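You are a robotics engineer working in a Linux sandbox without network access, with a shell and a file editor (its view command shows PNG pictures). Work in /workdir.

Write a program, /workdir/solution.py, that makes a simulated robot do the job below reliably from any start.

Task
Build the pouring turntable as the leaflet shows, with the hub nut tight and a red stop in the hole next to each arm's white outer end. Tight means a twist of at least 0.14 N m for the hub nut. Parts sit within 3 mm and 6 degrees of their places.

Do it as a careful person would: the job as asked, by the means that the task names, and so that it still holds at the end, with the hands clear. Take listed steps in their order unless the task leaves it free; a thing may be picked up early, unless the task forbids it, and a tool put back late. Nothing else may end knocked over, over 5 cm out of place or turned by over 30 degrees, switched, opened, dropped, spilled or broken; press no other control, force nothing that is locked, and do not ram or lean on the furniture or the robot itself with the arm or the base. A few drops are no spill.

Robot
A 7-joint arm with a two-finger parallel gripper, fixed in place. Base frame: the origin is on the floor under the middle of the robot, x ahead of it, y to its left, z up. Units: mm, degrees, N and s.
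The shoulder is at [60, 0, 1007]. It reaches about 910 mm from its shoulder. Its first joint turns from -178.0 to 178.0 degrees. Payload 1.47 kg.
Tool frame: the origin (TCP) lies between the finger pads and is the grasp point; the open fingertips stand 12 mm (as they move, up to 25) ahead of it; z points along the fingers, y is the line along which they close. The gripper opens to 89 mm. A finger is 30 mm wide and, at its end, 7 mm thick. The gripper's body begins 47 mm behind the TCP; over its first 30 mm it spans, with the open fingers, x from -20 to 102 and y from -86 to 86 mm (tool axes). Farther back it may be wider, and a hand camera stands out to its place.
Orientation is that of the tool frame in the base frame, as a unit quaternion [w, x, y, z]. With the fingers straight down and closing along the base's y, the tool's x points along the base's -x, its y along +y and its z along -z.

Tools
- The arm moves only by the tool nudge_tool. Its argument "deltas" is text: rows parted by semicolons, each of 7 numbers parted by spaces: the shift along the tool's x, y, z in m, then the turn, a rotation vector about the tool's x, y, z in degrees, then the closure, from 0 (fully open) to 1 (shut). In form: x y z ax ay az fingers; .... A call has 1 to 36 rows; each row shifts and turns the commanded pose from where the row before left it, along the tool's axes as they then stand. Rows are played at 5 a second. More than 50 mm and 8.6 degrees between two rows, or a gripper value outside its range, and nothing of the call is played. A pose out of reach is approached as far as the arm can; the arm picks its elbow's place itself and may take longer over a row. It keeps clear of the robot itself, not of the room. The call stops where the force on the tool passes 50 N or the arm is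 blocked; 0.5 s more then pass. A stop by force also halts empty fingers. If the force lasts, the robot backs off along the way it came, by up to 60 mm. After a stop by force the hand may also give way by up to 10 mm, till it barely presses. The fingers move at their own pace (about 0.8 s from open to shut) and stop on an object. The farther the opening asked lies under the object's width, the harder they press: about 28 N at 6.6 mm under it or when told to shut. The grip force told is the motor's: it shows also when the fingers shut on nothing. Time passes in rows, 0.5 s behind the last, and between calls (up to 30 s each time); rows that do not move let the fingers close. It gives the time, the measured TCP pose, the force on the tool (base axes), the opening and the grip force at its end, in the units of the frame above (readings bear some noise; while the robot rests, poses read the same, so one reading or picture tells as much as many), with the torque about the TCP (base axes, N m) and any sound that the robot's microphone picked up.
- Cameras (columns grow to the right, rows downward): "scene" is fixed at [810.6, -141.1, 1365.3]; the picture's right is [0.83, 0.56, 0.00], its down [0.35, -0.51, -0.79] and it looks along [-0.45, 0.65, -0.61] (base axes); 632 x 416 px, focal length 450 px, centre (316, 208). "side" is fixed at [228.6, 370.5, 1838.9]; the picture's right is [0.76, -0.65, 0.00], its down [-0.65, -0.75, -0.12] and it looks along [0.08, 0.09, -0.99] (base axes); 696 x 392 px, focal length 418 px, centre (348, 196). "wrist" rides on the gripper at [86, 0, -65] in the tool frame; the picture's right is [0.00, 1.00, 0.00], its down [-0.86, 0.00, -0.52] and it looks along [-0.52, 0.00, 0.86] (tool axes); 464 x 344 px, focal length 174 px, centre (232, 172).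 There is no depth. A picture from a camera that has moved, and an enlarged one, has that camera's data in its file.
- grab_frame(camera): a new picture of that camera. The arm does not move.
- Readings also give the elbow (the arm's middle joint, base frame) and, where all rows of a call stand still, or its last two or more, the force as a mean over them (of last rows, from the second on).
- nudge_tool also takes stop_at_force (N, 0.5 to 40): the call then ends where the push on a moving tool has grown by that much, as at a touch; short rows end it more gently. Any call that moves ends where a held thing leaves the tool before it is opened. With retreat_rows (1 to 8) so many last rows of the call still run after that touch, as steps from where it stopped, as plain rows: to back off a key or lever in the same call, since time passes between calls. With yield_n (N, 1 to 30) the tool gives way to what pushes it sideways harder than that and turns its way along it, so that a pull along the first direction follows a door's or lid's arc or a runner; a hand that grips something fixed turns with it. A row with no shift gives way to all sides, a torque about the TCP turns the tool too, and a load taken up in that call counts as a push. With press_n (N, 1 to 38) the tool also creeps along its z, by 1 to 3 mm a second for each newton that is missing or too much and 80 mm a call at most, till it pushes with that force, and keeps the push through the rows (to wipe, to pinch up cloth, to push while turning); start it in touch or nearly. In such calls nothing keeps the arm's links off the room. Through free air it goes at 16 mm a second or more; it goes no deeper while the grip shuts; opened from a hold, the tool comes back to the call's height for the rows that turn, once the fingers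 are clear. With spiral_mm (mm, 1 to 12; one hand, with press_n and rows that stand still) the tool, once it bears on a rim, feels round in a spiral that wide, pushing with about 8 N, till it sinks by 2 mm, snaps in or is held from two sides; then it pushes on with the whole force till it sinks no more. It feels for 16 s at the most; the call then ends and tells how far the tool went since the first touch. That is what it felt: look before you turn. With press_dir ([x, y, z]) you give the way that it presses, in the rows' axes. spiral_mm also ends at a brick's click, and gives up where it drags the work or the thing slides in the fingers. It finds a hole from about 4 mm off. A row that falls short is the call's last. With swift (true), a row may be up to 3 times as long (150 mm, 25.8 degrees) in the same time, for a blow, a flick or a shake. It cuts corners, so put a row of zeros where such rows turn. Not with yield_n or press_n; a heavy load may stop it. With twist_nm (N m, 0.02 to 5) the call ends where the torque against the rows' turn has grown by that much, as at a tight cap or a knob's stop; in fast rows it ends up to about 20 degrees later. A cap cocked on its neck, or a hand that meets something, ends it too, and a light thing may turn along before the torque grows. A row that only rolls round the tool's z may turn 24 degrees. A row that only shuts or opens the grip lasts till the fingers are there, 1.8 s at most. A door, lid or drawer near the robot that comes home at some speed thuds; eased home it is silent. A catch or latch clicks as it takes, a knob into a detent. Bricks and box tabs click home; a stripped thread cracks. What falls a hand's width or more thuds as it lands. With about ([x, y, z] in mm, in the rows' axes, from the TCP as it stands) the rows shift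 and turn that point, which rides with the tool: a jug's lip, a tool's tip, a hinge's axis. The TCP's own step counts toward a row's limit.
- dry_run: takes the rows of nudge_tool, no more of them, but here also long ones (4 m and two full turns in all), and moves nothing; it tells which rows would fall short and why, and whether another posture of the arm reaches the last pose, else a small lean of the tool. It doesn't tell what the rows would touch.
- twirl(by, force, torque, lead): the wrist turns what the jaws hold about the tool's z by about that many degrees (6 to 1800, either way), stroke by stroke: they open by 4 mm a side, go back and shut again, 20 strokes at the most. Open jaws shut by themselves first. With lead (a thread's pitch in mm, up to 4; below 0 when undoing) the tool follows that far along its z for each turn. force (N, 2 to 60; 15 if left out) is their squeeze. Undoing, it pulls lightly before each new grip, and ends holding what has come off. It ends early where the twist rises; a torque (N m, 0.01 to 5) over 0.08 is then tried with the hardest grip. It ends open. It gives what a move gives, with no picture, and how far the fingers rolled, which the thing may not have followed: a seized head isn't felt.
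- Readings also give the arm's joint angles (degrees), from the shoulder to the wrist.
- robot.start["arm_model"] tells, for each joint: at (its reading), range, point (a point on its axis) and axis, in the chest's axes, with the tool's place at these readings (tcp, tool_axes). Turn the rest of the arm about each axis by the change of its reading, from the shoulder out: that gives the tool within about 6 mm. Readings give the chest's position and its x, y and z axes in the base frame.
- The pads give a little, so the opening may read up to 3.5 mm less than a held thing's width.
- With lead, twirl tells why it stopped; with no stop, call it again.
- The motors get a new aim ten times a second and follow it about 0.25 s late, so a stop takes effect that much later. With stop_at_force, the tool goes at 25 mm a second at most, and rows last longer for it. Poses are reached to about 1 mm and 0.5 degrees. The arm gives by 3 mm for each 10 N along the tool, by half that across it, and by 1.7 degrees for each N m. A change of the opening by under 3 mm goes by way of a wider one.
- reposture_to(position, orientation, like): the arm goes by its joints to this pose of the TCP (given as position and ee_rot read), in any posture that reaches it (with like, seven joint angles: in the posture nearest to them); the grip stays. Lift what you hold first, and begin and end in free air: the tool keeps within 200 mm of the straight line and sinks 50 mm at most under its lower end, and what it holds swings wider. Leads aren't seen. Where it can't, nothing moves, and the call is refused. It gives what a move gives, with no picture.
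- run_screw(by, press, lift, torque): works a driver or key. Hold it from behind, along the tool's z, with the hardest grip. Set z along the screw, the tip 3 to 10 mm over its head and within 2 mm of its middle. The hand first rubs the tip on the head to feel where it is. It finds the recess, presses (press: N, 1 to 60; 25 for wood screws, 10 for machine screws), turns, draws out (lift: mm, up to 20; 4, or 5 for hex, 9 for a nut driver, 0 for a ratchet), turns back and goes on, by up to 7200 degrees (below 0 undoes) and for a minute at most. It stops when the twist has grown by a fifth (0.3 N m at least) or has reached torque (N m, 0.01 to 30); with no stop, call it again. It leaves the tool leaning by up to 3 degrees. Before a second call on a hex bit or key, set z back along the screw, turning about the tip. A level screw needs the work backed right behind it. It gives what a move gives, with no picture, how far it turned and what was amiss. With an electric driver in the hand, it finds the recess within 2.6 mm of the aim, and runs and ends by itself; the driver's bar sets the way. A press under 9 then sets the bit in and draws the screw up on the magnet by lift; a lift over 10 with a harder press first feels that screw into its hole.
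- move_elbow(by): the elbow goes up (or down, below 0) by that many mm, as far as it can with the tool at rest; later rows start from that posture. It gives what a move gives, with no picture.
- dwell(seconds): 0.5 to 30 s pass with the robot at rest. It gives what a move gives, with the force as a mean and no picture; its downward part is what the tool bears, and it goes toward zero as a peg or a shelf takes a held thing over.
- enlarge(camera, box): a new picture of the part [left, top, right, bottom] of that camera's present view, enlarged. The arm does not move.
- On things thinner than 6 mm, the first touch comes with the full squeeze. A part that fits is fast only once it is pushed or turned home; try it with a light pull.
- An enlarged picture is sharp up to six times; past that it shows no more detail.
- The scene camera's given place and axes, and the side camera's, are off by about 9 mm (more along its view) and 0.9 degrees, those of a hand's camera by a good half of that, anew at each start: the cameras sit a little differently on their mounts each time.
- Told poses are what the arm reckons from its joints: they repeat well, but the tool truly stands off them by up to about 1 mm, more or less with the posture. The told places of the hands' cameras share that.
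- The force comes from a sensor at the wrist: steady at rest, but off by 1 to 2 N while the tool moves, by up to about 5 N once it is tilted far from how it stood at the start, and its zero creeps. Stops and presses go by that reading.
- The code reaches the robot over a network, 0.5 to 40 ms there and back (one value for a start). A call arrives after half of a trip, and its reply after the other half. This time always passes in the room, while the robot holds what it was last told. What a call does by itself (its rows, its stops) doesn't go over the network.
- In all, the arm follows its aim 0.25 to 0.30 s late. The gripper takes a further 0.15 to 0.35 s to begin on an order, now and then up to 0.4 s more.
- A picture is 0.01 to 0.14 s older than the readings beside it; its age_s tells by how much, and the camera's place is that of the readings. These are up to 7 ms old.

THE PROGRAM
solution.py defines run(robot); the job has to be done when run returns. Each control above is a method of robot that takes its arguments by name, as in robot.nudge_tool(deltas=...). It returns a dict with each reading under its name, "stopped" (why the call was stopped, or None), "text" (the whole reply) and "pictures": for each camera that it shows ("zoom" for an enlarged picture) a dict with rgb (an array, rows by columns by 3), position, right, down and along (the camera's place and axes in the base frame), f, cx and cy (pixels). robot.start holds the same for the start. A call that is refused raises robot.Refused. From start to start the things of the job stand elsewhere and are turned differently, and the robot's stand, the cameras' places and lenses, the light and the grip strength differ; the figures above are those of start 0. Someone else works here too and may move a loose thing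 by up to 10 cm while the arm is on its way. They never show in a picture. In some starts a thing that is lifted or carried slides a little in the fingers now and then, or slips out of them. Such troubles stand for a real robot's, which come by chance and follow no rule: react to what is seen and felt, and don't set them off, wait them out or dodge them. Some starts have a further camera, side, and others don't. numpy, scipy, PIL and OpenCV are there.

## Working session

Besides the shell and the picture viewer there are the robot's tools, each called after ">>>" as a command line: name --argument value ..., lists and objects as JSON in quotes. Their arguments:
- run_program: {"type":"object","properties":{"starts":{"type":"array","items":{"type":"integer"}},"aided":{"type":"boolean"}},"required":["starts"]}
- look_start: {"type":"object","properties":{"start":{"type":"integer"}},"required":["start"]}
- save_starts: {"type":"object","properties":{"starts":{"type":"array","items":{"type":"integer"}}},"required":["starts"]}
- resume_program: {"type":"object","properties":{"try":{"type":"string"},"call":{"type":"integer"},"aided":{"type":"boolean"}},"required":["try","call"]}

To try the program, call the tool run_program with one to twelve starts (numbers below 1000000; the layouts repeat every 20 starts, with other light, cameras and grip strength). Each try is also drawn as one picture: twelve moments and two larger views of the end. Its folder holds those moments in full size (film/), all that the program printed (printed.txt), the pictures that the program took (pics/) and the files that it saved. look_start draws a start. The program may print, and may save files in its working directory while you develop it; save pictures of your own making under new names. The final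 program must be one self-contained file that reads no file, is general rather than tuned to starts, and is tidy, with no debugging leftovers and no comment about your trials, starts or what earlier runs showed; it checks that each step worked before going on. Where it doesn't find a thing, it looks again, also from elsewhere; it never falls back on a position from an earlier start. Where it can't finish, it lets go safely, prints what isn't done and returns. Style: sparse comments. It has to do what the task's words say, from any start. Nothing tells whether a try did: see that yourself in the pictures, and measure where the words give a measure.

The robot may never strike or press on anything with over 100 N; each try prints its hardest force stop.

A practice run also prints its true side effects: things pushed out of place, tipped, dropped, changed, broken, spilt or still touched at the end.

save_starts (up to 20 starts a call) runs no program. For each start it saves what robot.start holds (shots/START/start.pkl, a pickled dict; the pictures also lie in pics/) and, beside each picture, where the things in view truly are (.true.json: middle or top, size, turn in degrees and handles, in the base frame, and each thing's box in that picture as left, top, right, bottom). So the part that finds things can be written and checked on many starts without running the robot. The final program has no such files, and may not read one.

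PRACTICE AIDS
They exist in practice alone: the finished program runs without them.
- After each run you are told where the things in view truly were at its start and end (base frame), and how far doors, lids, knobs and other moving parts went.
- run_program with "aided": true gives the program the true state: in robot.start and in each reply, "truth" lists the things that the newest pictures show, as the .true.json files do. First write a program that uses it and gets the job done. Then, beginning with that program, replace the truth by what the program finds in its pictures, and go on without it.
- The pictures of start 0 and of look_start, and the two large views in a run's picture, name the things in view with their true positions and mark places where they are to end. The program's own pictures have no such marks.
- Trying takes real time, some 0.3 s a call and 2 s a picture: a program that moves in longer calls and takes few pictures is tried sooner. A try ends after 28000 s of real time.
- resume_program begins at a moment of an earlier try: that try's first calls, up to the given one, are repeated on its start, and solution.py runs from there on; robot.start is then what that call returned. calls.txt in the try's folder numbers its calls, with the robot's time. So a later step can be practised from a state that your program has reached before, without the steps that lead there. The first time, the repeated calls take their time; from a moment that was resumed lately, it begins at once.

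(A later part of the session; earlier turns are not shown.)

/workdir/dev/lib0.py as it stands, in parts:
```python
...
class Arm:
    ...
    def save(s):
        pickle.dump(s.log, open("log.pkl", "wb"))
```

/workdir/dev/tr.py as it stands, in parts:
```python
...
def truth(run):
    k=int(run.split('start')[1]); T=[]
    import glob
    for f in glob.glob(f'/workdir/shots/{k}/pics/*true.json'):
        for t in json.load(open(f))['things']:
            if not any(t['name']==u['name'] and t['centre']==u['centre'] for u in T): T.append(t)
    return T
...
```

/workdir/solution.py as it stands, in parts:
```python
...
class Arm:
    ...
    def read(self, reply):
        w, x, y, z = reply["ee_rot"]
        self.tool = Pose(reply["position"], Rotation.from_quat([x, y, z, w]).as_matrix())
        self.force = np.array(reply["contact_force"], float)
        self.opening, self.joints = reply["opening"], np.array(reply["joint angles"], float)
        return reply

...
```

```bash
cd /workdir; python - <<'E'
import ast,re,collections
src=open('solution.py').read(); t=ast.parse(src)
words=collections.Counter(re.findall(r'[A-Za-z_]\w*',src))
defs=[n.name for n in ast.walk(t) if isinstance(n,(ast.FunctionDef,ast.ClassDef))]
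print('defs once',[d for d in defs if words[d]<2 and not d.startswith('__')])
for f in ast.walk(t):
    if isinstance(f,ast.FunctionDef):
        st={n.id for n in ast.walk(f) if isinstance(n,ast.Name) and isinstance(n.ctx,ast.Store)}; ld={n.id for n in ast.walk(f) if isinstance(n,ast.Name) and isinstance(n.ctx,ast.Load)}
        u=st-ld-{'_'}
        if u: print(f.name,u)
top=[n.id for s in t.body if isinstance(s,ast.Assign) for n in ast.walk(s) if isinstance(n,ast.Name) and isinstance(n.ctx,ast.Store)]
print('top once',[d for d in top if words[d]<2]); print(re.findall(r'print\(.*|open\(.*|truth.*',src)); print(len(re.findall(r'^\s*#',src,re.M)),'comment lines')
E
```

```text
defs once []
top once []
['print("Not done: %s. Still to be fitted: %s." % (trouble, ", ".join(missing)))']
15 comment lines
```

>>> run_program --starts '[120,121,122,123,124,125,126,127,128,129,130,131]'

```text
start 120: the program ran to its end; ended at 834 s after 422 calls; force stops 0; side effects: none; picture: runs/035_start120/film.png
truly, at the start (base frame, mm): ball cage middle [662.0, 341.0, 749.0], turned 61.0 degrees; steel ball middle [580.0, 197.0, 750.0], turned -174.0 degrees; steel ball middle [493.0, 412.0, 750.0], turned 31.0 degrees; steel ball middle [499.0, 282.0, 750.0], turned 57.0 degrees; steel ball middle [411.0, 280.0, 750.0], turned 170.0 degrees; steel ball middle [554.0, 513.0, 750.0], turned -17.0 degrees; steel ball middle [365.0, 342.0, 750.0], turned 60.0 degrees; turntable platter middle [233.0, 778.0, 756.0], turned -45.0 degrees; turntable arm middle [-34.0, 724.0, 748.0], turned 145.0 degrees; canvas stop middle [179.0, 465.0, 747.0], turned -103.0 degrees; turntable arm middle [94.0, 677.0, 748.0], turned 45.0 degrees; canvas stop middle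 [262.0, 511.0, 758.0], turned 12.0 degrees; turntable arm middle [113.0, 602.0, 748.0], turned -127.0 degrees; canvas stop middle [281.0, 443.0, 760.0], turned -45.0 degrees; turntable arm middle [176.0, 595.0, 748.0], turned 45.0 degrees; canvas stop middle [357.0, 434.0, 749.0], turned 135.0 degrees
truly, at the end (base frame, mm): ball cage middle [389.0, 559.0, 769.0], turned 85.0 degrees; steel ball middle [451.0, 587.0, 770.0], turned -145.0 degrees; steel ball middle [383.0, 491.0, 770.0], turned 41.0 degrees; steel ball middle [396.0, 626.0, 770.0], turned 87.0 degrees; steel ball middle [444.0, 519.0, 770.0], turned -170.0 degrees; steel ball middle [334.0, 598.0, 770.0], turned 2.0 degrees; steel ball middle [327.0, 530.0, 770.0], turned 81.0 degrees; turntable platter middle [389.0, 559.0, 795.0], turned 0.0 degrees; turntable arm middle [390.0, 476.0, 795.0], turned -90.0 degrees; canvas stop middle [513.0, 559.0, 807.0], turned -62.0 degrees; turntable arm middle [389.0, 642.0, 795.0], turned 90.0 degrees; canvas stop middle [389.0, 682.0, 807.0], turned -54.0 degrees; turntable arm middle [473.0, 559.0, 795.0], turned 1.0 degrees; canvas stop middle [267.0, 558.0, 807.0], turned -44.0 degrees; turntable arm middle [307.0, 558.0, 795.0], turned -180.0 degrees; canvas stop middle [390.0, 436.0, 807.0], turned -61.0 degrees

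start 121: the program ran to its end; ended at 821 s after 414 calls; force stops 0; side effects: none; picture: runs/035_start121/film.png
truly, at the start (base frame, mm): ball cage middle [735.0, 276.0, 749.0], turned 9.0 degrees; steel ball middle [542.0, 209.0, 750.0], turned -173.0 degrees; steel ball middle [416.0, 359.0, 750.0], turned -77.0 degrees; steel ball middle [539.0, 364.0, 750.0], turned 123.0 degrees; steel ball middle [522.0, 140.0, 739.0], turned 102.0 degrees; steel ball middle [594.0, 385.0, 750.0], turned 74.0 degrees; steel ball middle [619.0, 419.0, 750.0], turned -24.0 degrees; turntable platter middle [334.0, 735.0, 756.0], turned -132.0 degrees; turntable arm middle [82.0, 683.0, 748.0], turned 43.0 degrees; canvas stop middle [228.0, 422.0, 747.0], turned -54.0 degrees; turntable arm middle [242.0, 646.0, 748.0], turned -49.0 degrees; canvas stop middle [276.0, 368.0, 747.0], turned 47.0 degrees; turntable arm middle [206.0, 565.0, 748.0], turned 45.0 degrees; canvas stop middle [353.0, 342.0, 758.0], turned 130.0 degrees; turntable arm middle [247.0, 524.0, 748.0], turned 45.0 degrees; canvas stop middle [349.0, 302.0, 747.0], turned -15.0 degrees
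truly, at the end (base frame, mm): ball cage middle [460.0, 488.0, 769.0], turned 5.0 degrees; steel ball middle [489.0, 550.0, 770.0], turned -142.0 degrees; steel ball middle [392.0, 482.0, 770.0], turned -67.0 degrees; steel ball middle [421.0, 544.0, 770.0], turned 142.0 degrees; steel ball middle [499.0, 432.0, 770.0], turned 102.0 degrees; steel ball middle [432.0, 427.0, 770.0], turned 84.0 degrees; steel ball middle [528.0, 494.0, 770.0], turned -15.0 degrees; turntable platter middle [460.0, 488.0, 795.0], turned -180.0 degrees; turntable arm middle [543.0, 489.0, 795.0], turned 1.0 degrees; canvas stop middle [583.0, 489.0, 807.0], turned 2.0 degrees; turntable arm middle [378.0, 487.0, 795.0], turned -179.0 degrees; canvas stop middle [460.0, 611.0, 807.0], turned 122.0 degrees; turntable arm middle [460.0, 571.0, 795.0], turned 90.0 degrees; canvas stop middle [338.0, 487.0, 807.0], turned 71.0 degrees; turntable arm middle [460.0, 405.0, 795.0], turned -90.0 degrees; canvas stop middle [460.0, 364.0, 807.0], turned -16.0 degrees

start 122: the program ran to its end; ended at 748 s after 381 calls; force stops 0; side effects: none; picture: runs/035_start122/film.png
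truly, at the start (base frame, mm): ball cage middle [508.0, 313.0, 749.0], turned -46.0 degrees; steel ball middle [413.0, 108.0, 739.0], turned -41.0 degrees; steel ball middle [432.0, 397.0, 750.0], turned 81.0 degrees; steel ball middle [251.0, 374.0, 750.0], turned -136.0 degrees; steel ball middle [414.0, 227.0, 750.0], turned 153.0 degrees; steel ball middle [277.0, 246.0, 739.0], turned -149.0 degrees; steel ball middle [459.0, 197.0, 750.0], turned 17.0 degrees; turntable platter middle [139.0, 743.0, 756.0], turned -49.0 degrees; turntable arm middle [-86.0, 639.0, 748.0], turned 114.0 degrees; canvas stop middle [163.0, 511.0, 758.0], turned -9.0 degrees; turntable arm middle [16.0, 590.0, 748.0], turned -148.0 degrees; canvas stop middle [141.0, 378.0, 747.0], turned -131.0 degrees; turntable arm middle [64.0, 565.0, 748.0], turned 45.0 degrees; canvas stop middle [184.0, 366.0, 758.0], turned 79.0 degrees; turntable arm middle [105.0, 524.0, 748.0], turned 45.0 degrees; canvas stop middle [193.0, 326.0, 747.0], turned 131.0 degrees
truly, at the end (base frame, mm): ball cage middle [318.0, 487.0, 769.0], turned -24.0 degrees; steel ball middle [373.0, 526.0, 770.0], turned -31.0 degrees; steel ball middle [311.0, 555.0, 770.0], turned 102.0 degrees; steel ball middle [325.0, 419.0, 770.0], turned -126.0 degrees; steel ball middle [262.0, 448.0, 770.0], turned -177.0 degrees; steel ball middle [255.0, 514.0, 770.0], turned -131.0 degrees; steel ball middle [380.0, 458.0, 770.0], turned 48.0 degrees; turntable platter middle [318.0, 487.0, 795.0], turned 0.0 degrees; turntable arm middle [318.0, 570.0, 795.0], turned 90.0 degrees; canvas stop middle [195.0, 486.0, 807.0], turned -75.0 degrees; turntable arm middle [401.0, 487.0, 795.0], turned 0.0 degrees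; canvas stop middle [317.0, 610.0, 807.0], turned -108.0 degrees; turntable arm middle [235.0, 486.0, 795.0], turned -180.0 degrees; canvas stop middle [441.0, 487.0, 807.0], turned 109.0 degrees; turntable arm middle [318.0, 404.0, 795.0], turned -89.0 degrees; canvas stop middle [319.0, 363.0, 807.0], turned 130.0 degrees

start 123: the program ran to its end; ended at 809 s after 408 calls; force stops 0; side effects: none; picture: runs/035_start123/film.png
truly, at the start (base frame, mm): ball cage middle [636.0, 412.0, 749.0], turned 167.0 degrees; steel ball middle [563.0, 551.0, 750.0], turned 50.0 degrees; steel ball middle [648.0, 214.0, 750.0], turned -129.0 degrees; steel ball middle [568.0, 262.0, 750.0], turned -156.0 degrees; steel ball middle [283.0, 485.0, 750.0], turned 111.0 degrees; steel ball middle [595.0, 187.0, 750.0], turned -107.0 degrees; steel ball middle [560.0, 133.0, 750.0], turned -22.0 degrees; turntable platter middle [269.0, 743.0, 756.0], turned -45.0 degrees; turntable arm middle [59.0, 692.0, 748.0], turned -2.0 degrees; canvas stop middle [298.0, 580.0, 758.0], turned 140.0 degrees; turntable arm middle [129.0, 641.0, 748.0], turned 45.0 degrees; canvas stop middle [242.0, 451.0, 758.0], turned 80.0 degrees; turntable arm middle [170.0, 600.0, 748.0], turned 45.0 degrees; canvas stop middle [316.0, 408.0, 760.0], turned -45.0 degrees; turntable arm middle [211.0, 559.0, 748.0], turned 45.0 degrees; canvas stop middle [370.0, 406.0, 758.0], turned 160.0 degrees
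truly, at the end (base frame, mm): ball cage middle [424.0, 523.0, 769.0], turned -174.0 degrees; steel ball middle [396.0, 461.0, 770.0], turned 88.0 degrees; steel ball middle [452.0, 586.0, 770.0], turned -87.0 degrees; steel ball middle [384.0, 579.0, 770.0], turned -114.0 degrees; steel ball middle [492.0, 531.0, 770.0], turned 123.0 degrees; steel ball middle [356.0, 516.0, 770.0], turned -64.0 degrees; steel ball middle [463.0, 468.0, 770.0], turned 10.0 degrees; turntable platter middle [425.0, 523.0, 795.0], turned -88.0 degrees; turntable arm middle [427.0, 441.0, 795.0], turned -88.0 degrees; canvas stop middle [548.0, 527.0, 807.0], turned 81.0 degrees; turntable arm middle [508.0, 526.0, 795.0], turned 2.0 degrees; canvas stop middle [302.0, 520.0, 807.0], turned 102.0 degrees; turntable arm middle [422.0, 606.0, 795.0], turned 92.0 degrees; canvas stop middle [429.0, 401.0, 807.0], turned -57.0 degrees; turntable arm middle [342.0, 521.0, 795.0], turned -179.0 degrees; canvas stop middle [421.0, 647.0, 807.0], turned 68.0 degrees

start 124: the program ran to its end; ended at 806 s after 411 calls; force stops 0; side effects: none; picture: runs/035_start124/film.png
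truly, at the start (base frame, mm): ball cage middle [575.0, 350.0, 749.0], turned -144.0 degrees; steel ball middle [627.0, 154.0, 750.0], turned -120.0 degrees; steel ball middle [518.0, 545.0, 750.0], turned 35.0 degrees; steel ball middle [433.0, 143.0, 739.0], turned -112.0 degrees; steel ball middle [491.0, 129.0, 750.0], turned -137.0 degrees; steel ball middle [356.0, 295.0, 750.0], turned -160.0 degrees; steel ball middle [469.0, 156.0, 750.0], turned 141.0 degrees; turntable platter middle [189.0, 766.0, 756.0], turned 142.0 degrees; turntable arm middle [36.0, 682.0, 748.0], turned 137.0 degrees; canvas stop middle [203.0, 417.0, 758.0], turned -24.0 degrees; turntable arm middle [94.0, 606.0, 748.0], turned 45.0 degrees; canvas stop middle [240.0, 379.0, 758.0], turned 37.0 degrees; turntable arm middle [135.0, 565.0, 748.0], turned 45.0 degrees; canvas stop middle [259.0, 329.0, 747.0], turned -161.0 degrees; turntable arm middle [176.0, 524.0, 748.0], turned 45.0 degrees; canvas stop middle [314.0, 361.0, 758.0], turned 3.0 degrees
truly, at the end (base frame, mm): ball cage middle [388.0, 488.0, 769.0], turned -125.0 degrees; steel ball middle [349.0, 431.0, 770.0], turned -80.0 degrees; steel ball middle [359.0, 549.0, 770.0], turned -85.0 degrees; steel ball middle [427.0, 543.0, 770.0], turned -91.0 degrees; steel ball middle [417.0, 426.0, 770.0], turned -96.0 degrees; steel ball middle [320.0, 493.0, 770.0], turned -140.0 degrees; steel ball middle [456.0, 482.0, 770.0], turned -149.0 degrees; turntable platter middle [389.0, 487.0, 795.0], turned -179.0 degrees; turntable arm middle [390.0, 404.0, 795.0], turned -90.0 degrees; canvas stop middle [265.0, 484.0, 807.0], turned -1.0 degrees; turntable arm middle [387.0, 570.0, 795.0], turned 91.0 degrees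; canvas stop middle [512.0, 490.0, 807.0], turned 37.0 degrees; turntable arm middle [306.0, 485.0, 795.0], turned -178.0 degrees; canvas stop middle [390.0, 364.0, 807.0], turned -167.0 degrees; turntable arm middle [472.0, 489.0, 795.0], turned 1.0 degrees; canvas stop middle [386.0, 610.0, 807.0], turned -68.0 degrees

start 125: the program ran to its end; ended at 773 s after 379 calls; force stops 0; side effects: none; picture: runs/035_start125/film.png
truly, at the start (base frame, mm): ball cage middle [644.0, 373.0, 749.0], turned 34.0 degrees; steel ball middle [568.0, 268.0, 750.0], turned 85.0 degrees; steel ball middle [298.0, 383.0, 750.0], turned -131.0 degrees; steel ball middle [532.0, 554.0, 750.0], turned -45.0 degrees; steel ball middle [380.0, 269.0, 739.0], turned 84.0 degrees; steel ball middle [237.0, 547.0, 750.0], turned -132.0 degrees; steel ball middle [563.0, 391.0, 750.0], turned -124.0 degrees; turntable platter middle [213.0, 819.0, 756.0], turned -36.0 degrees; turntable arm middle [-21.0, 740.0, 748.0], turned 33.0 degrees; canvas stop middle [213.0, 617.0, 758.0], turned -43.0 degrees; turntable arm middle [59.0, 712.0, 748.0], turned 45.0 degrees; canvas stop middle [170.0, 511.0, 758.0], turned 163.0 degrees; turntable arm middle [82.0, 652.0, 748.0], turned -154.0 degrees; canvas stop middle [254.0, 509.0, 758.0], turned -114.0 degrees; turntable arm middle [141.0, 630.0, 748.0], turned 45.0 degrees; canvas stop middle [243.0, 412.0, 747.0], turned -17.0 degrees
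truly, at the end (base frame, mm): ball cage middle [353.0, 593.0, 769.0], turned 85.0 degrees; steel ball middle [415.0, 623.0, 770.0], turned 126.0 degrees; steel ball middle [359.0, 661.0, 770.0], turned -121.0 degrees; steel ball middle [291.0, 564.0, 770.0], turned -64.0 degrees; steel ball middle [408.0, 555.0, 770.0], turned 94.0 degrees; steel ball middle [297.0, 632.0, 770.0], turned -102.0 degrees; steel ball middle [347.0, 526.0, 770.0], turned -94.0 degrees; turntable platter middle [353.0, 593.0, 795.0], turned 0.0 degrees; turntable arm middle [437.0, 594.0, 795.0], turned 1.0 degrees; canvas stop middle [353.0, 470.0, 807.0], turned -177.0 degrees; turntable arm middle [353.0, 676.0, 795.0], turned 91.0 degrees; canvas stop middle [477.0, 595.0, 807.0], turned -169.0 degrees; turntable arm middle [270.0, 592.0, 795.0], turned -180.0 degrees; canvas stop middle [352.0, 716.0, 807.0], turned -164.0 degrees; turntable arm middle [353.0, 510.0, 795.0], turned -90.0 degrees; canvas stop middle [230.0, 592.0, 807.0], turned 13.0 degrees

start 126: the program ran to its end; ended at 831 s after 421 calls; force stops 0; side effects: none; picture: runs/035_start126/film.png
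truly, at the start (base frame, mm): ball cage middle [713.0, 427.0, 749.0], turned -69.0 degrees; steel ball middle [691.0, 273.0, 750.0], turned -101.0 degrees; steel ball middle [428.0, 426.0, 750.0], turned 149.0 degrees; steel ball middle [681.0, 162.0, 750.0], turned -111.0 degrees; steel ball middle [400.0, 320.0, 739.0], turned -4.0 degrees; steel ball middle [738.0, 243.0, 750.0], turned -89.0 degrees; steel ball middle [502.0, 289.0, 750.0], turned -136.0 degrees; turntable platter middle [328.0, 765.0, 756.0], turned -46.0 degrees; turntable arm middle [159.0, 682.0, 748.0], turned 45.0 degrees; canvas stop middle [267.0, 461.0, 747.0], turned -12.0 degrees; turntable arm middle [200.0, 641.0, 748.0], turned 45.0 degrees; canvas stop middle [365.0, 419.0, 758.0], turned -114.0 degrees; turntable arm middle [241.0, 600.0, 748.0], turned 45.0 degrees; canvas stop middle [343.0, 375.0, 747.0], turned -33.0 degrees; turntable arm middle [282.0, 559.0, 748.0], turned 45.0 degrees; canvas stop middle [426.0, 369.0, 760.0], turned -45.0 degrees
truly, at the end (base frame, mm): ball cage middle [495.0, 523.0, 769.0], turned 35.0 degrees; steel ball middle [439.0, 484.0, 770.0], turned -70.0 degrees; steel ball middle [550.0, 562.0, 770.0], turned 179.0 degrees; steel ball middle [557.0, 495.0, 770.0], turned -80.0 degrees; steel ball middle [432.0, 551.0, 770.0], turned 6.0 degrees; steel ball middle [501.0, 456.0, 770.0], turned -58.0 degrees; steel ball middle [488.0, 591.0, 770.0], turned -116.0 degrees; turntable platter middle [495.0, 524.0, 795.0], turned 0.0 degrees; turntable arm middle [578.0, 524.0, 795.0], turned 0.0 degrees; canvas stop middle [493.0, 647.0, 807.0], turned 44.0 degrees; turntable arm middle [494.0, 607.0, 795.0], turned 91.0 degrees; canvas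 stop middle [618.0, 524.0, 807.0], turned 154.0 degrees; turntable arm middle [495.0, 441.0, 795.0], turned -89.0 degrees; canvas stop middle [372.0, 523.0, 807.0], turned -23.0 degrees; turntable arm middle [412.0, 523.0, 795.0], turned 180.0 degrees; canvas stop middle [496.0, 401.0, 807.0], turned -10.0 degrees

start 127: the program ran to its end; ended at 854 s after 438 calls; force stops 0; side effects: none; picture: runs/035_start127/film.png
truly, at the start (base frame, mm): ball cage middle [699.0, 240.0, 749.0], turned -155.0 degrees; steel ball middle [378.0, 330.0, 750.0], turned 69.0 degrees; steel ball middle [467.0, 260.0, 750.0], turned 43.0 degrees; steel ball middle [463.0, 311.0, 750.0], turned -66.0 degrees; steel ball middle [537.0, 180.0, 750.0], turned 49.0 degrees; steel ball middle [563.0, 369.0, 750.0], turned 9.0 degrees; steel ball middle [512.0, 150.0, 750.0], turned -11.0 degrees; turntable platter middle [245.0, 726.0, 756.0], turned 28.0 degrees; turntable arm middle [7.0, 574.0, 737.0], turned -44.0 degrees; canvas stop middle [266.0, 426.0, 758.0], turned -154.0 degrees; turntable arm middle [129.0, 571.0, 748.0], turned 45.0 degrees; canvas stop middle [319.0, 384.0, 758.0], turned -28.0 degrees; turntable arm middle [170.0, 530.0, 748.0], turned 45.0 degrees; canvas stop middle [316.0, 337.0, 760.0], turned -45.0 degrees; turntable arm middle [211.0, 489.0, 748.0], turned 45.0 degrees; canvas stop middle [360.0, 261.0, 758.0], turned 22.0 degrees
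truly, at the end (base frame, mm): ball cage middle [424.0, 453.0, 769.0], turned -125.0 degrees; steel ball middle [356.0, 458.0, 770.0], turned 80.0 degrees; steel ball middle [454.0, 391.0, 770.0], turned 57.0 degrees; steel ball middle [463.0, 509.0, 770.0], turned -45.0 degrees; steel ball middle [395.0, 514.0, 770.0], turned 79.0 degrees; steel ball middle [492.0, 448.0, 770.0], turned 20.0 degrees; steel ball middle [386.0, 398.0, 770.0], turned 33.0 degrees; turntable platter middle [424.0, 453.0, 795.0], turned -90.0 degrees; turntable arm middle [424.0, 370.0, 795.0], turned -89.0 degrees; canvas stop middle [548.0, 453.0, 807.0], turned -170.0 degrees; turntable arm middle [508.0, 453.0, 795.0], turned -1.0 degrees; canvas stop middle [424.0, 576.0, 807.0], turned -21.0 degrees; turntable arm middle [425.0, 536.0, 795.0], turned 90.0 degrees; canvas stop middle [424.0, 330.0, 807.0], turned -56.0 degrees; turntable arm middle [341.0, 453.0, 795.0], turned -180.0 degrees; canvas stop middle [302.0, 453.0, 807.0], turned -15.0 degrees

start 128: the program ran to its end; ended at 814 s after 427 calls; force stops 0; side effects: none; picture: runs/035_start128/film.png
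truly, at the start (base frame, mm): ball cage middle [795.0, 342.0, 749.0], turned -34.0 degrees; steel ball middle [522.0, 316.0, 750.0], turned -159.0 degrees; steel ball middle [604.0, 109.0, 739.0], turned 176.0 degrees; steel ball middle [699.0, 163.0, 750.0], turned 9.0 degrees; steel ball middle [583.0, 381.0, 750.0], turned -61.0 degrees; steel ball middle [696.0, 229.0, 750.0], turned 103.0 degrees; steel ball middle [708.0, 419.0, 750.0], turned 138.0 degrees; turntable platter middle [339.0, 743.0, 756.0], turned -45.0 degrees; turntable arm middle [104.0, 722.0, 748.0], turned 19.0 degrees; canvas stop middle [355.0, 554.0, 758.0], turned 137.0 degrees; turntable arm middle [200.0, 641.0, 748.0], turned 45.0 degrees; canvas stop middle [341.0, 501.0, 758.0], turned 60.0 degrees; turntable arm middle [241.0, 600.0, 748.0], turned 45.0 degrees; canvas stop middle [367.0, 375.0, 747.0], turned -62.0 degrees; turntable arm middle [282.0, 559.0, 748.0], turned 45.0 degrees; canvas stop middle [426.0, 369.0, 760.0], turned -45.0 degrees
truly, at the end (base frame, mm): ball cage middle [495.0, 524.0, 769.0], turned -64.0 degrees; steel ball middle [427.0, 529.0, 770.0], turned -136.0 degrees; steel ball middle [533.0, 581.0, 770.0], turned 164.0 degrees; steel ball middle [525.0, 463.0, 770.0], turned 42.0 degrees; steel ball middle [458.0, 467.0, 770.0], turned -50.0 degrees; steel ball middle [465.0, 585.0, 770.0], turned 143.0 degrees; steel ball middle [562.0, 520.0, 770.0], turned 161.0 degrees; turntable platter middle [495.0, 524.0, 795.0], turned 3.0 degrees; turntable arm middle [491.0, 607.0, 795.0], turned 93.0 degrees; canvas stop middle [373.0, 519.0, 807.0], turned 89.0 degrees; turntable arm middle [578.0, 528.0, 795.0], turned 2.0 degrees; canvas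 stop middle [618.0, 530.0, 807.0], turned 90.0 degrees; turntable arm middle [412.0, 520.0, 795.0], turned -178.0 degrees; canvas stop middle [488.0, 646.0, 807.0], turned -132.0 degrees; turntable arm middle [499.0, 441.0, 795.0], turned -87.0 degrees; canvas stop middle [502.0, 401.0, 807.0], turned -11.0 degrees

start 129: the program ran to its end; ended at 842 s after 426 calls; force stops 0; side effects: none; picture: runs/035_start129/film.png
truly, at the start (base frame, mm): ball cage middle [605.0, 272.0, 749.0], turned -45.0 degrees; steel ball middle [533.0, 93.0, 750.0], turned -21.0 degrees; steel ball middle [281.0, 235.0, 739.0], turned -14.0 degrees; steel ball middle [440.0, 267.0, 750.0], turned 108.0 degrees; steel ball middle [559.0, 156.0, 750.0], turned 6.0 degrees; steel ball middle [389.0, 132.0, 739.0], turned -15.0 degrees; steel ball middle [560.0, 431.0, 750.0], turned 166.0 degrees; turntable platter middle [233.0, 636.0, 756.0], turned -45.0 degrees; turntable arm middle [20.0, 604.0, 748.0], turned 77.0 degrees; canvas stop middle [278.0, 516.0, 758.0], turned 142.0 degrees; turntable arm middle [94.0, 535.0, 748.0], turned 45.0 degrees; canvas stop middle [247.0, 385.0, 758.0], turned 28.0 degrees; turntable arm middle [110.0, 470.0, 748.0], turned -129.0 degrees; canvas stop middle [297.0, 337.0, 749.0], turned -97.0 degrees; turntable arm middle [176.0, 453.0, 748.0], turned 45.0 degrees; canvas stop middle [337.0, 293.0, 758.0], turned 120.0 degrees
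truly, at the end (base frame, mm): ball cage middle [389.0, 417.0, 769.0], turned -15.0 degrees; steel ball middle [407.0, 352.0, 770.0], turned 9.0 degrees; steel ball middle [370.0, 483.0, 770.0], turned -4.0 degrees; steel ball middle [341.0, 368.0, 770.0], turned 128.0 degrees; steel ball middle [323.0, 435.0, 770.0], turned 45.0 degrees; steel ball middle [455.0, 400.0, 770.0], turned -13.0 degrees; steel ball middle [437.0, 465.0, 770.0], turned -45.0 degrees; turntable platter middle [389.0, 417.0, 795.0], turned -90.0 degrees; turntable arm middle [472.0, 418.0, 795.0], turned 1.0 degrees; canvas stop middle [391.0, 294.0, 807.0], turned 124.0 degrees; turntable arm middle [388.0, 500.0, 795.0], turned 91.0 degrees; canvas stop middle [512.0, 418.0, 807.0], turned -22.0 degrees; turntable arm middle [390.0, 334.0, 795.0], turned -88.0 degrees; canvas stop middle [266.0, 415.0, 807.0], turned -98.0 degrees; turntable arm middle [306.0, 416.0, 795.0], turned -179.0 degrees; canvas stop middle [388.0, 540.0, 807.0], turned 134.0 degrees

start 130: the program ran to its end; ended at 773 s after 386 calls; force stops 0; side effects: none; picture: runs/035_start130/film.png
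truly, at the start (base frame, mm): ball cage middle [641.0, 284.0, 749.0], turned -138.0 degrees; steel ball middle [461.0, 257.0, 750.0], turned -1.0 degrees; steel ball middle [509.0, 539.0, 750.0], turned 123.0 degrees; steel ball middle [514.0, 76.0, 739.0], turned -124.0 degrees; steel ball middle [330.0, 250.0, 739.0], turned -178.0 degrees; steel ball middle [541.0, 114.0, 750.0], turned 6.0 degrees; steel ball middle [433.0, 324.0, 750.0], turned 160.0 degrees; turntable platter middle [205.0, 800.0, 756.0], turned 138.0 degrees; turntable arm middle [13.0, 700.0, 748.0], turned -99.0 degrees; canvas stop middle [257.0, 518.0, 758.0], turned -135.0 degrees; turntable arm middle [94.0, 606.0, 748.0], turned 45.0 degrees; canvas stop middle [223.0, 388.0, 758.0], turned 94.0 degrees; turntable arm middle [135.0, 565.0, 748.0], turned 45.0 degrees; canvas stop middle [295.0, 388.0, 758.0], turned -161.0 degrees; turntable arm middle [176.0, 524.0, 748.0], turned 45.0 degrees; canvas stop middle [332.0, 376.0, 758.0], turned -25.0 degrees
truly, at the end (base frame, mm): ball cage middle [389.0, 488.0, 769.0], turned -105.0 degrees; steel ball middle [437.0, 441.0, 770.0], turned 20.0 degrees; steel ball middle [341.0, 536.0, 770.0], turned -113.0 degrees; steel ball middle [323.0, 471.0, 770.0], turned -156.0 degrees; steel ball middle [372.0, 422.0, 770.0], turned 32.0 degrees; steel ball middle [407.0, 554.0, 770.0], turned 170.0 degrees; turntable platter middle [389.0, 488.0, 795.0], turned -179.0 degrees; turntable arm middle [390.0, 406.0, 795.0], turned -90.0 degrees; canvas stop middle [387.0, 612.0, 807.0], turned 101.0 degrees; turntable arm middle [473.0, 490.0, 795.0], turned 1.0 degrees; canvas stop middle [390.0, 365.0, 807.0], turned 100.0 degrees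; turntable arm middle [388.0, 571.0, 795.0], turned 91.0 degrees; canvas stop middle [266.0, 487.0, 807.0], turned -177.0 degrees; turntable arm middle [306.0, 487.0, 795.0], turned -179.0 degrees; canvas stop middle [513.0, 490.0, 807.0], turned 50.0 degrees; hub nut middle [389.0, 488.0, 820.0], turned -135.0 degrees

start 131: the program ran to its end; ended at 810 s after 425 calls; force stops 0; side effects: none; picture: runs/035_start131/film.png
truly, at the start (base frame, mm): ball cage middle [566.0, 356.0, 749.0], turned 62.0 degrees; steel ball middle [399.0, 186.0, 750.0], turned -178.0 degrees; steel ball middle [488.0, 120.0, 750.0], turned -167.0 degrees; steel ball middle [271.0, 252.0, 739.0], turned 50.0 degrees; steel ball middle [503.0, 228.0, 750.0], turned -132.0 degrees; steel ball middle [472.0, 467.0, 750.0], turned 36.0 degrees; steel ball middle [521.0, 187.0, 750.0], turned 91.0 degrees; turntable platter middle [168.0, 740.0, 756.0], turned 139.0 degrees; turntable arm middle [-84.0, 647.0, 748.0], turned 111.0 degrees; canvas stop middle [57.0, 451.0, 747.0], turned -22.0 degrees; turntable arm middle [23.0, 606.0, 748.0], turned 45.0 degrees; canvas stop middle [156.0, 510.0, 749.0], turned -58.0 degrees; turntable arm middle [64.0, 565.0, 748.0], turned 45.0 degrees; canvas stop middle [211.0, 419.0, 758.0], turned -152.0 degrees; turntable arm middle [105.0, 524.0, 748.0], turned 45.0 degrees; canvas stop middle [187.0, 314.0, 747.0], turned 4.0 degrees
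truly, at the end (base frame, mm): ball cage middle [319.0, 487.0, 769.0], turned 105.0 degrees; steel ball middle [253.0, 505.0, 770.0], turned -138.0 degrees; steel ball middle [367.0, 536.0, 770.0], turned -117.0 degrees; steel ball middle [301.0, 552.0, 770.0], turned 70.0 degrees; steel ball middle [337.0, 421.0, 770.0], turned -102.0 degrees; steel ball middle [384.0, 469.0, 770.0], turned -3.0 degrees; steel ball middle [270.0, 439.0, 770.0], turned 131.0 degrees; turntable platter middle [318.0, 487.0, 795.0], turned 91.0 degrees; turntable arm middle [400.0, 489.0, 795.0], turned 0.0 degrees; canvas stop middle [441.0, 489.0, 807.0], turned -19.0 degrees; turntable arm middle [317.0, 571.0, 795.0], turned 91.0 degrees; canvas stop middle [319.0, 365.0, 807.0], turned 30.0 degrees; turntable arm middle [319.0, 405.0, 795.0], turned -90.0 degrees; canvas stop middle [195.0, 487.0, 807.0], turned -118.0 degrees; turntable arm middle [235.0, 487.0, 795.0], turned 180.0 degrees; canvas stop middle [315.0, 611.0, 807.0], turned 51.0 degrees
```

```bash
cd /workdir/dev; for d in ../runs/035_*; do echo "$(basename $d): printed=[$(cat $d/printed.txt)] twirls=$(grep -c twirl $d/calls.txt)"; done; cat > t50.py <<'E'
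import sys,glob,numpy as np,cv2
from PIL import Image
ims=[]
for d in sorted(glob.glob('/workdir/runs/%s_*'%sys.argv[1])):
    f=sorted(glob.glob(d+'/pics/*.png'),key=lambda f:int(f.split('/')[-1].split('_')[0]))[-1]
    im=np.array(Image.open(f).convert('RGB')); im=(255*(im/255)**0.75).astype(np.uint8); im=cv2.resize(im,(400,296),interpolation=cv2.INTER_AREA)
    cv2.putText(im,d.split('start')[1],(4,18),0,0.6,(255,255,0),2); ims.append(im)
while len(ims)%4: ims.append(0*ims[0])
Image.fromarray(np.vstack([np.hstack(ims[i:i+4]) for i in range(0,len(ims),4)])).save('/tmp/m.png')
E
python t50.py 035
```

```text
035_start120: printed=[] twirls=3
035_start121: printed=[] twirls=3
035_start122: printed=[] twirls=3
035_start123: printed=[] twirls=3
035_start124: printed=[] twirls=3
035_start125: printed=[] twirls=3
035_start126: printed=[] twirls=3
035_start127: printed=[] twirls=3
035_start128: printed=[] twirls=3
035_start129: printed=[] twirls=3
035_start130: printed=[] twirls=3
035_start131: printed=[] twirls=3
```

View /tmp/m.png

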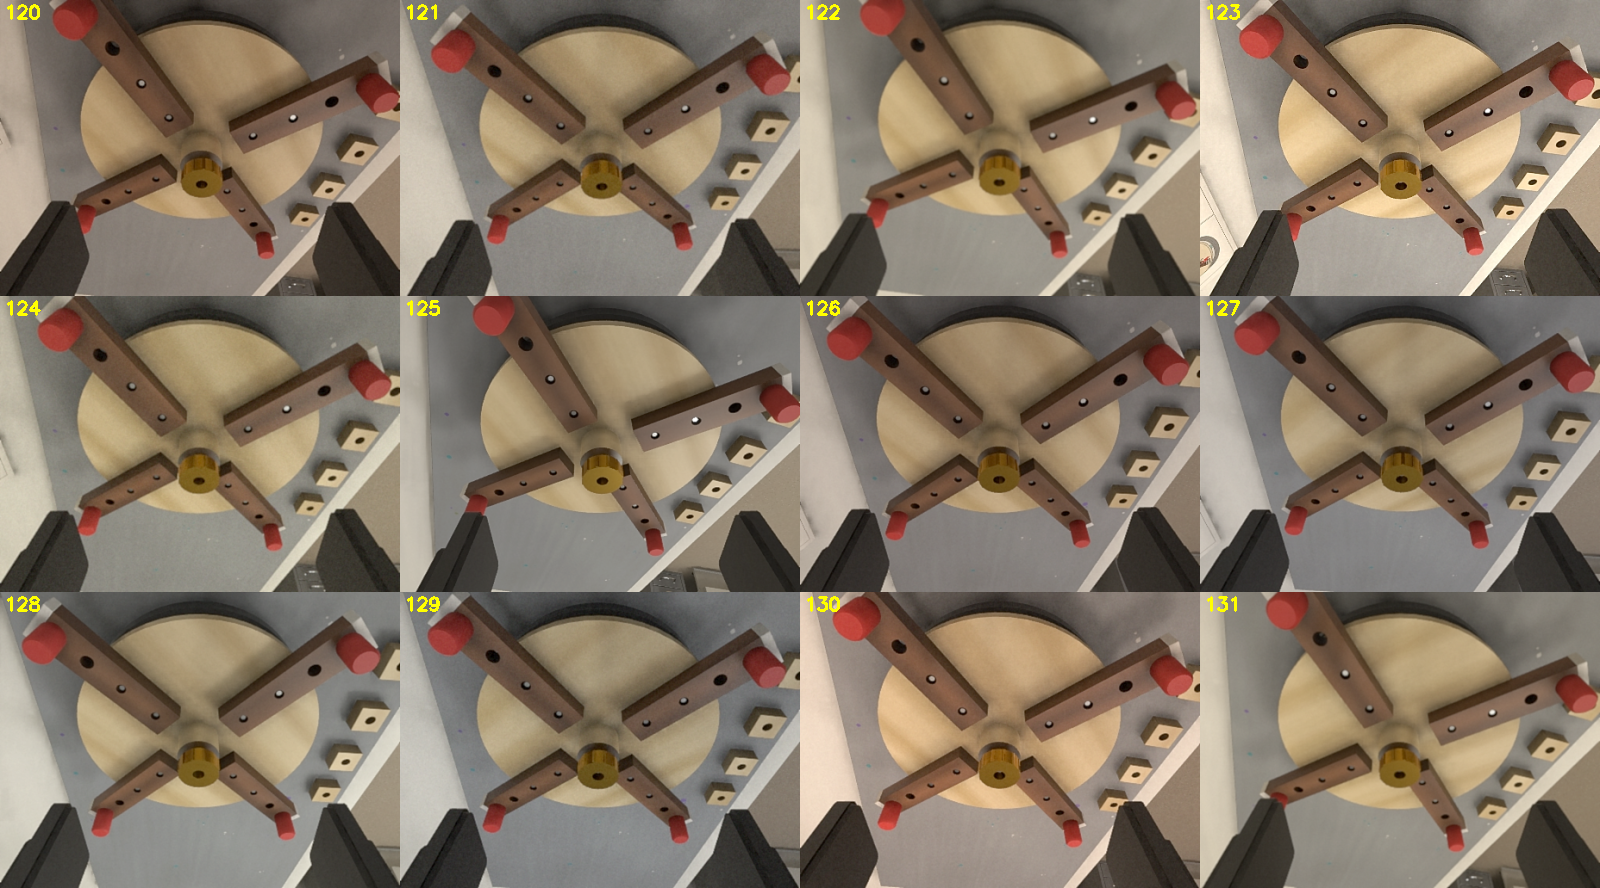

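View /workdir/runs/035_start129/film.png

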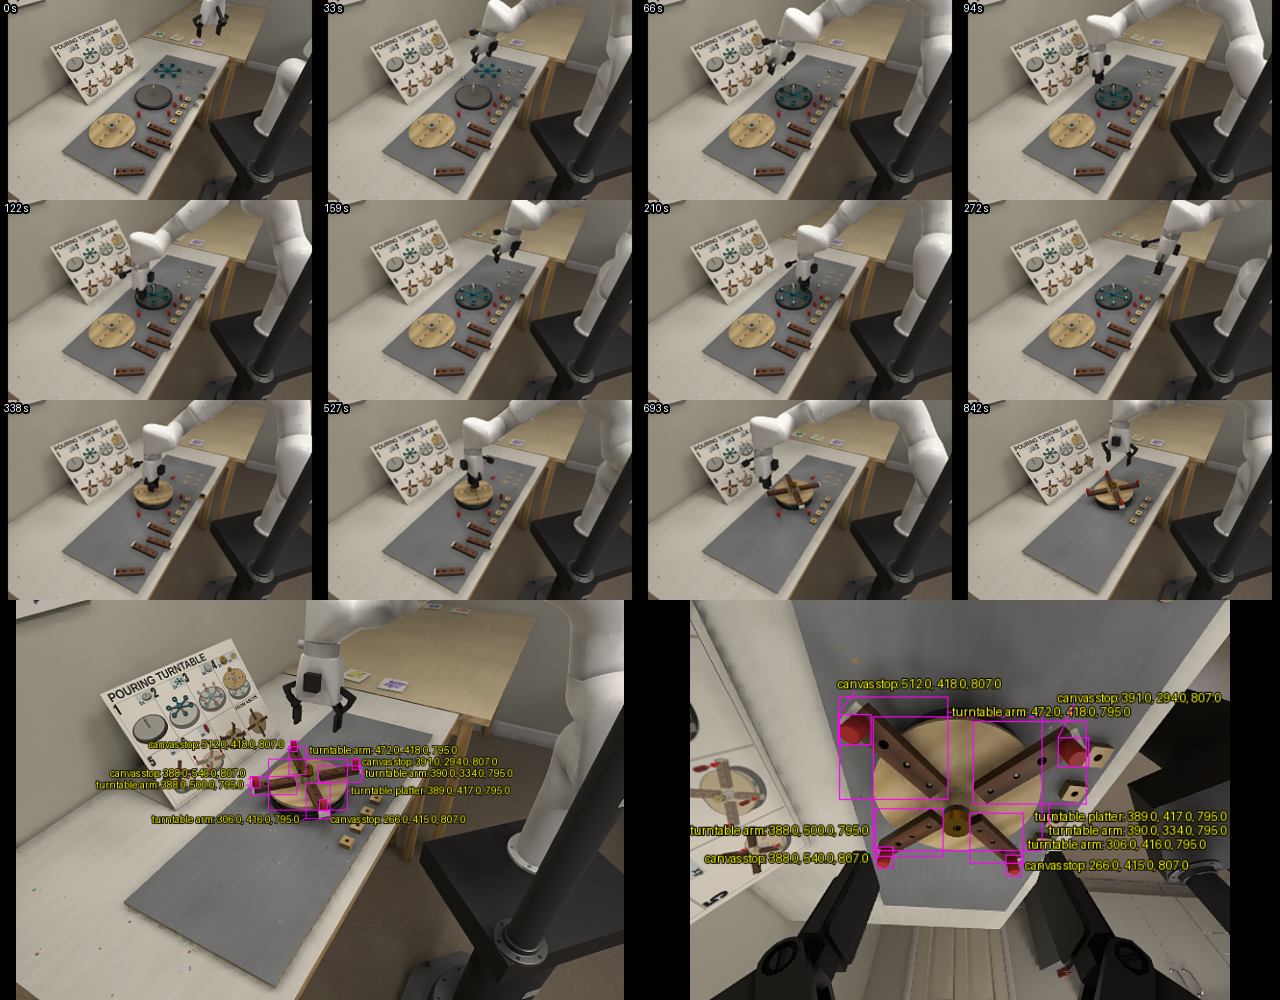

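```bash
cd /workdir; cmp solution.py dev/clean035.py && echo same; wc -l solution.py; ls runs | tail -20
```

```text
same
1897 solution.py
034_start61
034_start62
034_start63
034_start64
034_start65
034_start66
034_start8
034_start9
035_start120
035_start121
035_start122
035_start123
035_start124
035_start125
035_start126
035_start127
035_start128
035_start129
035_start130
035_start131
```

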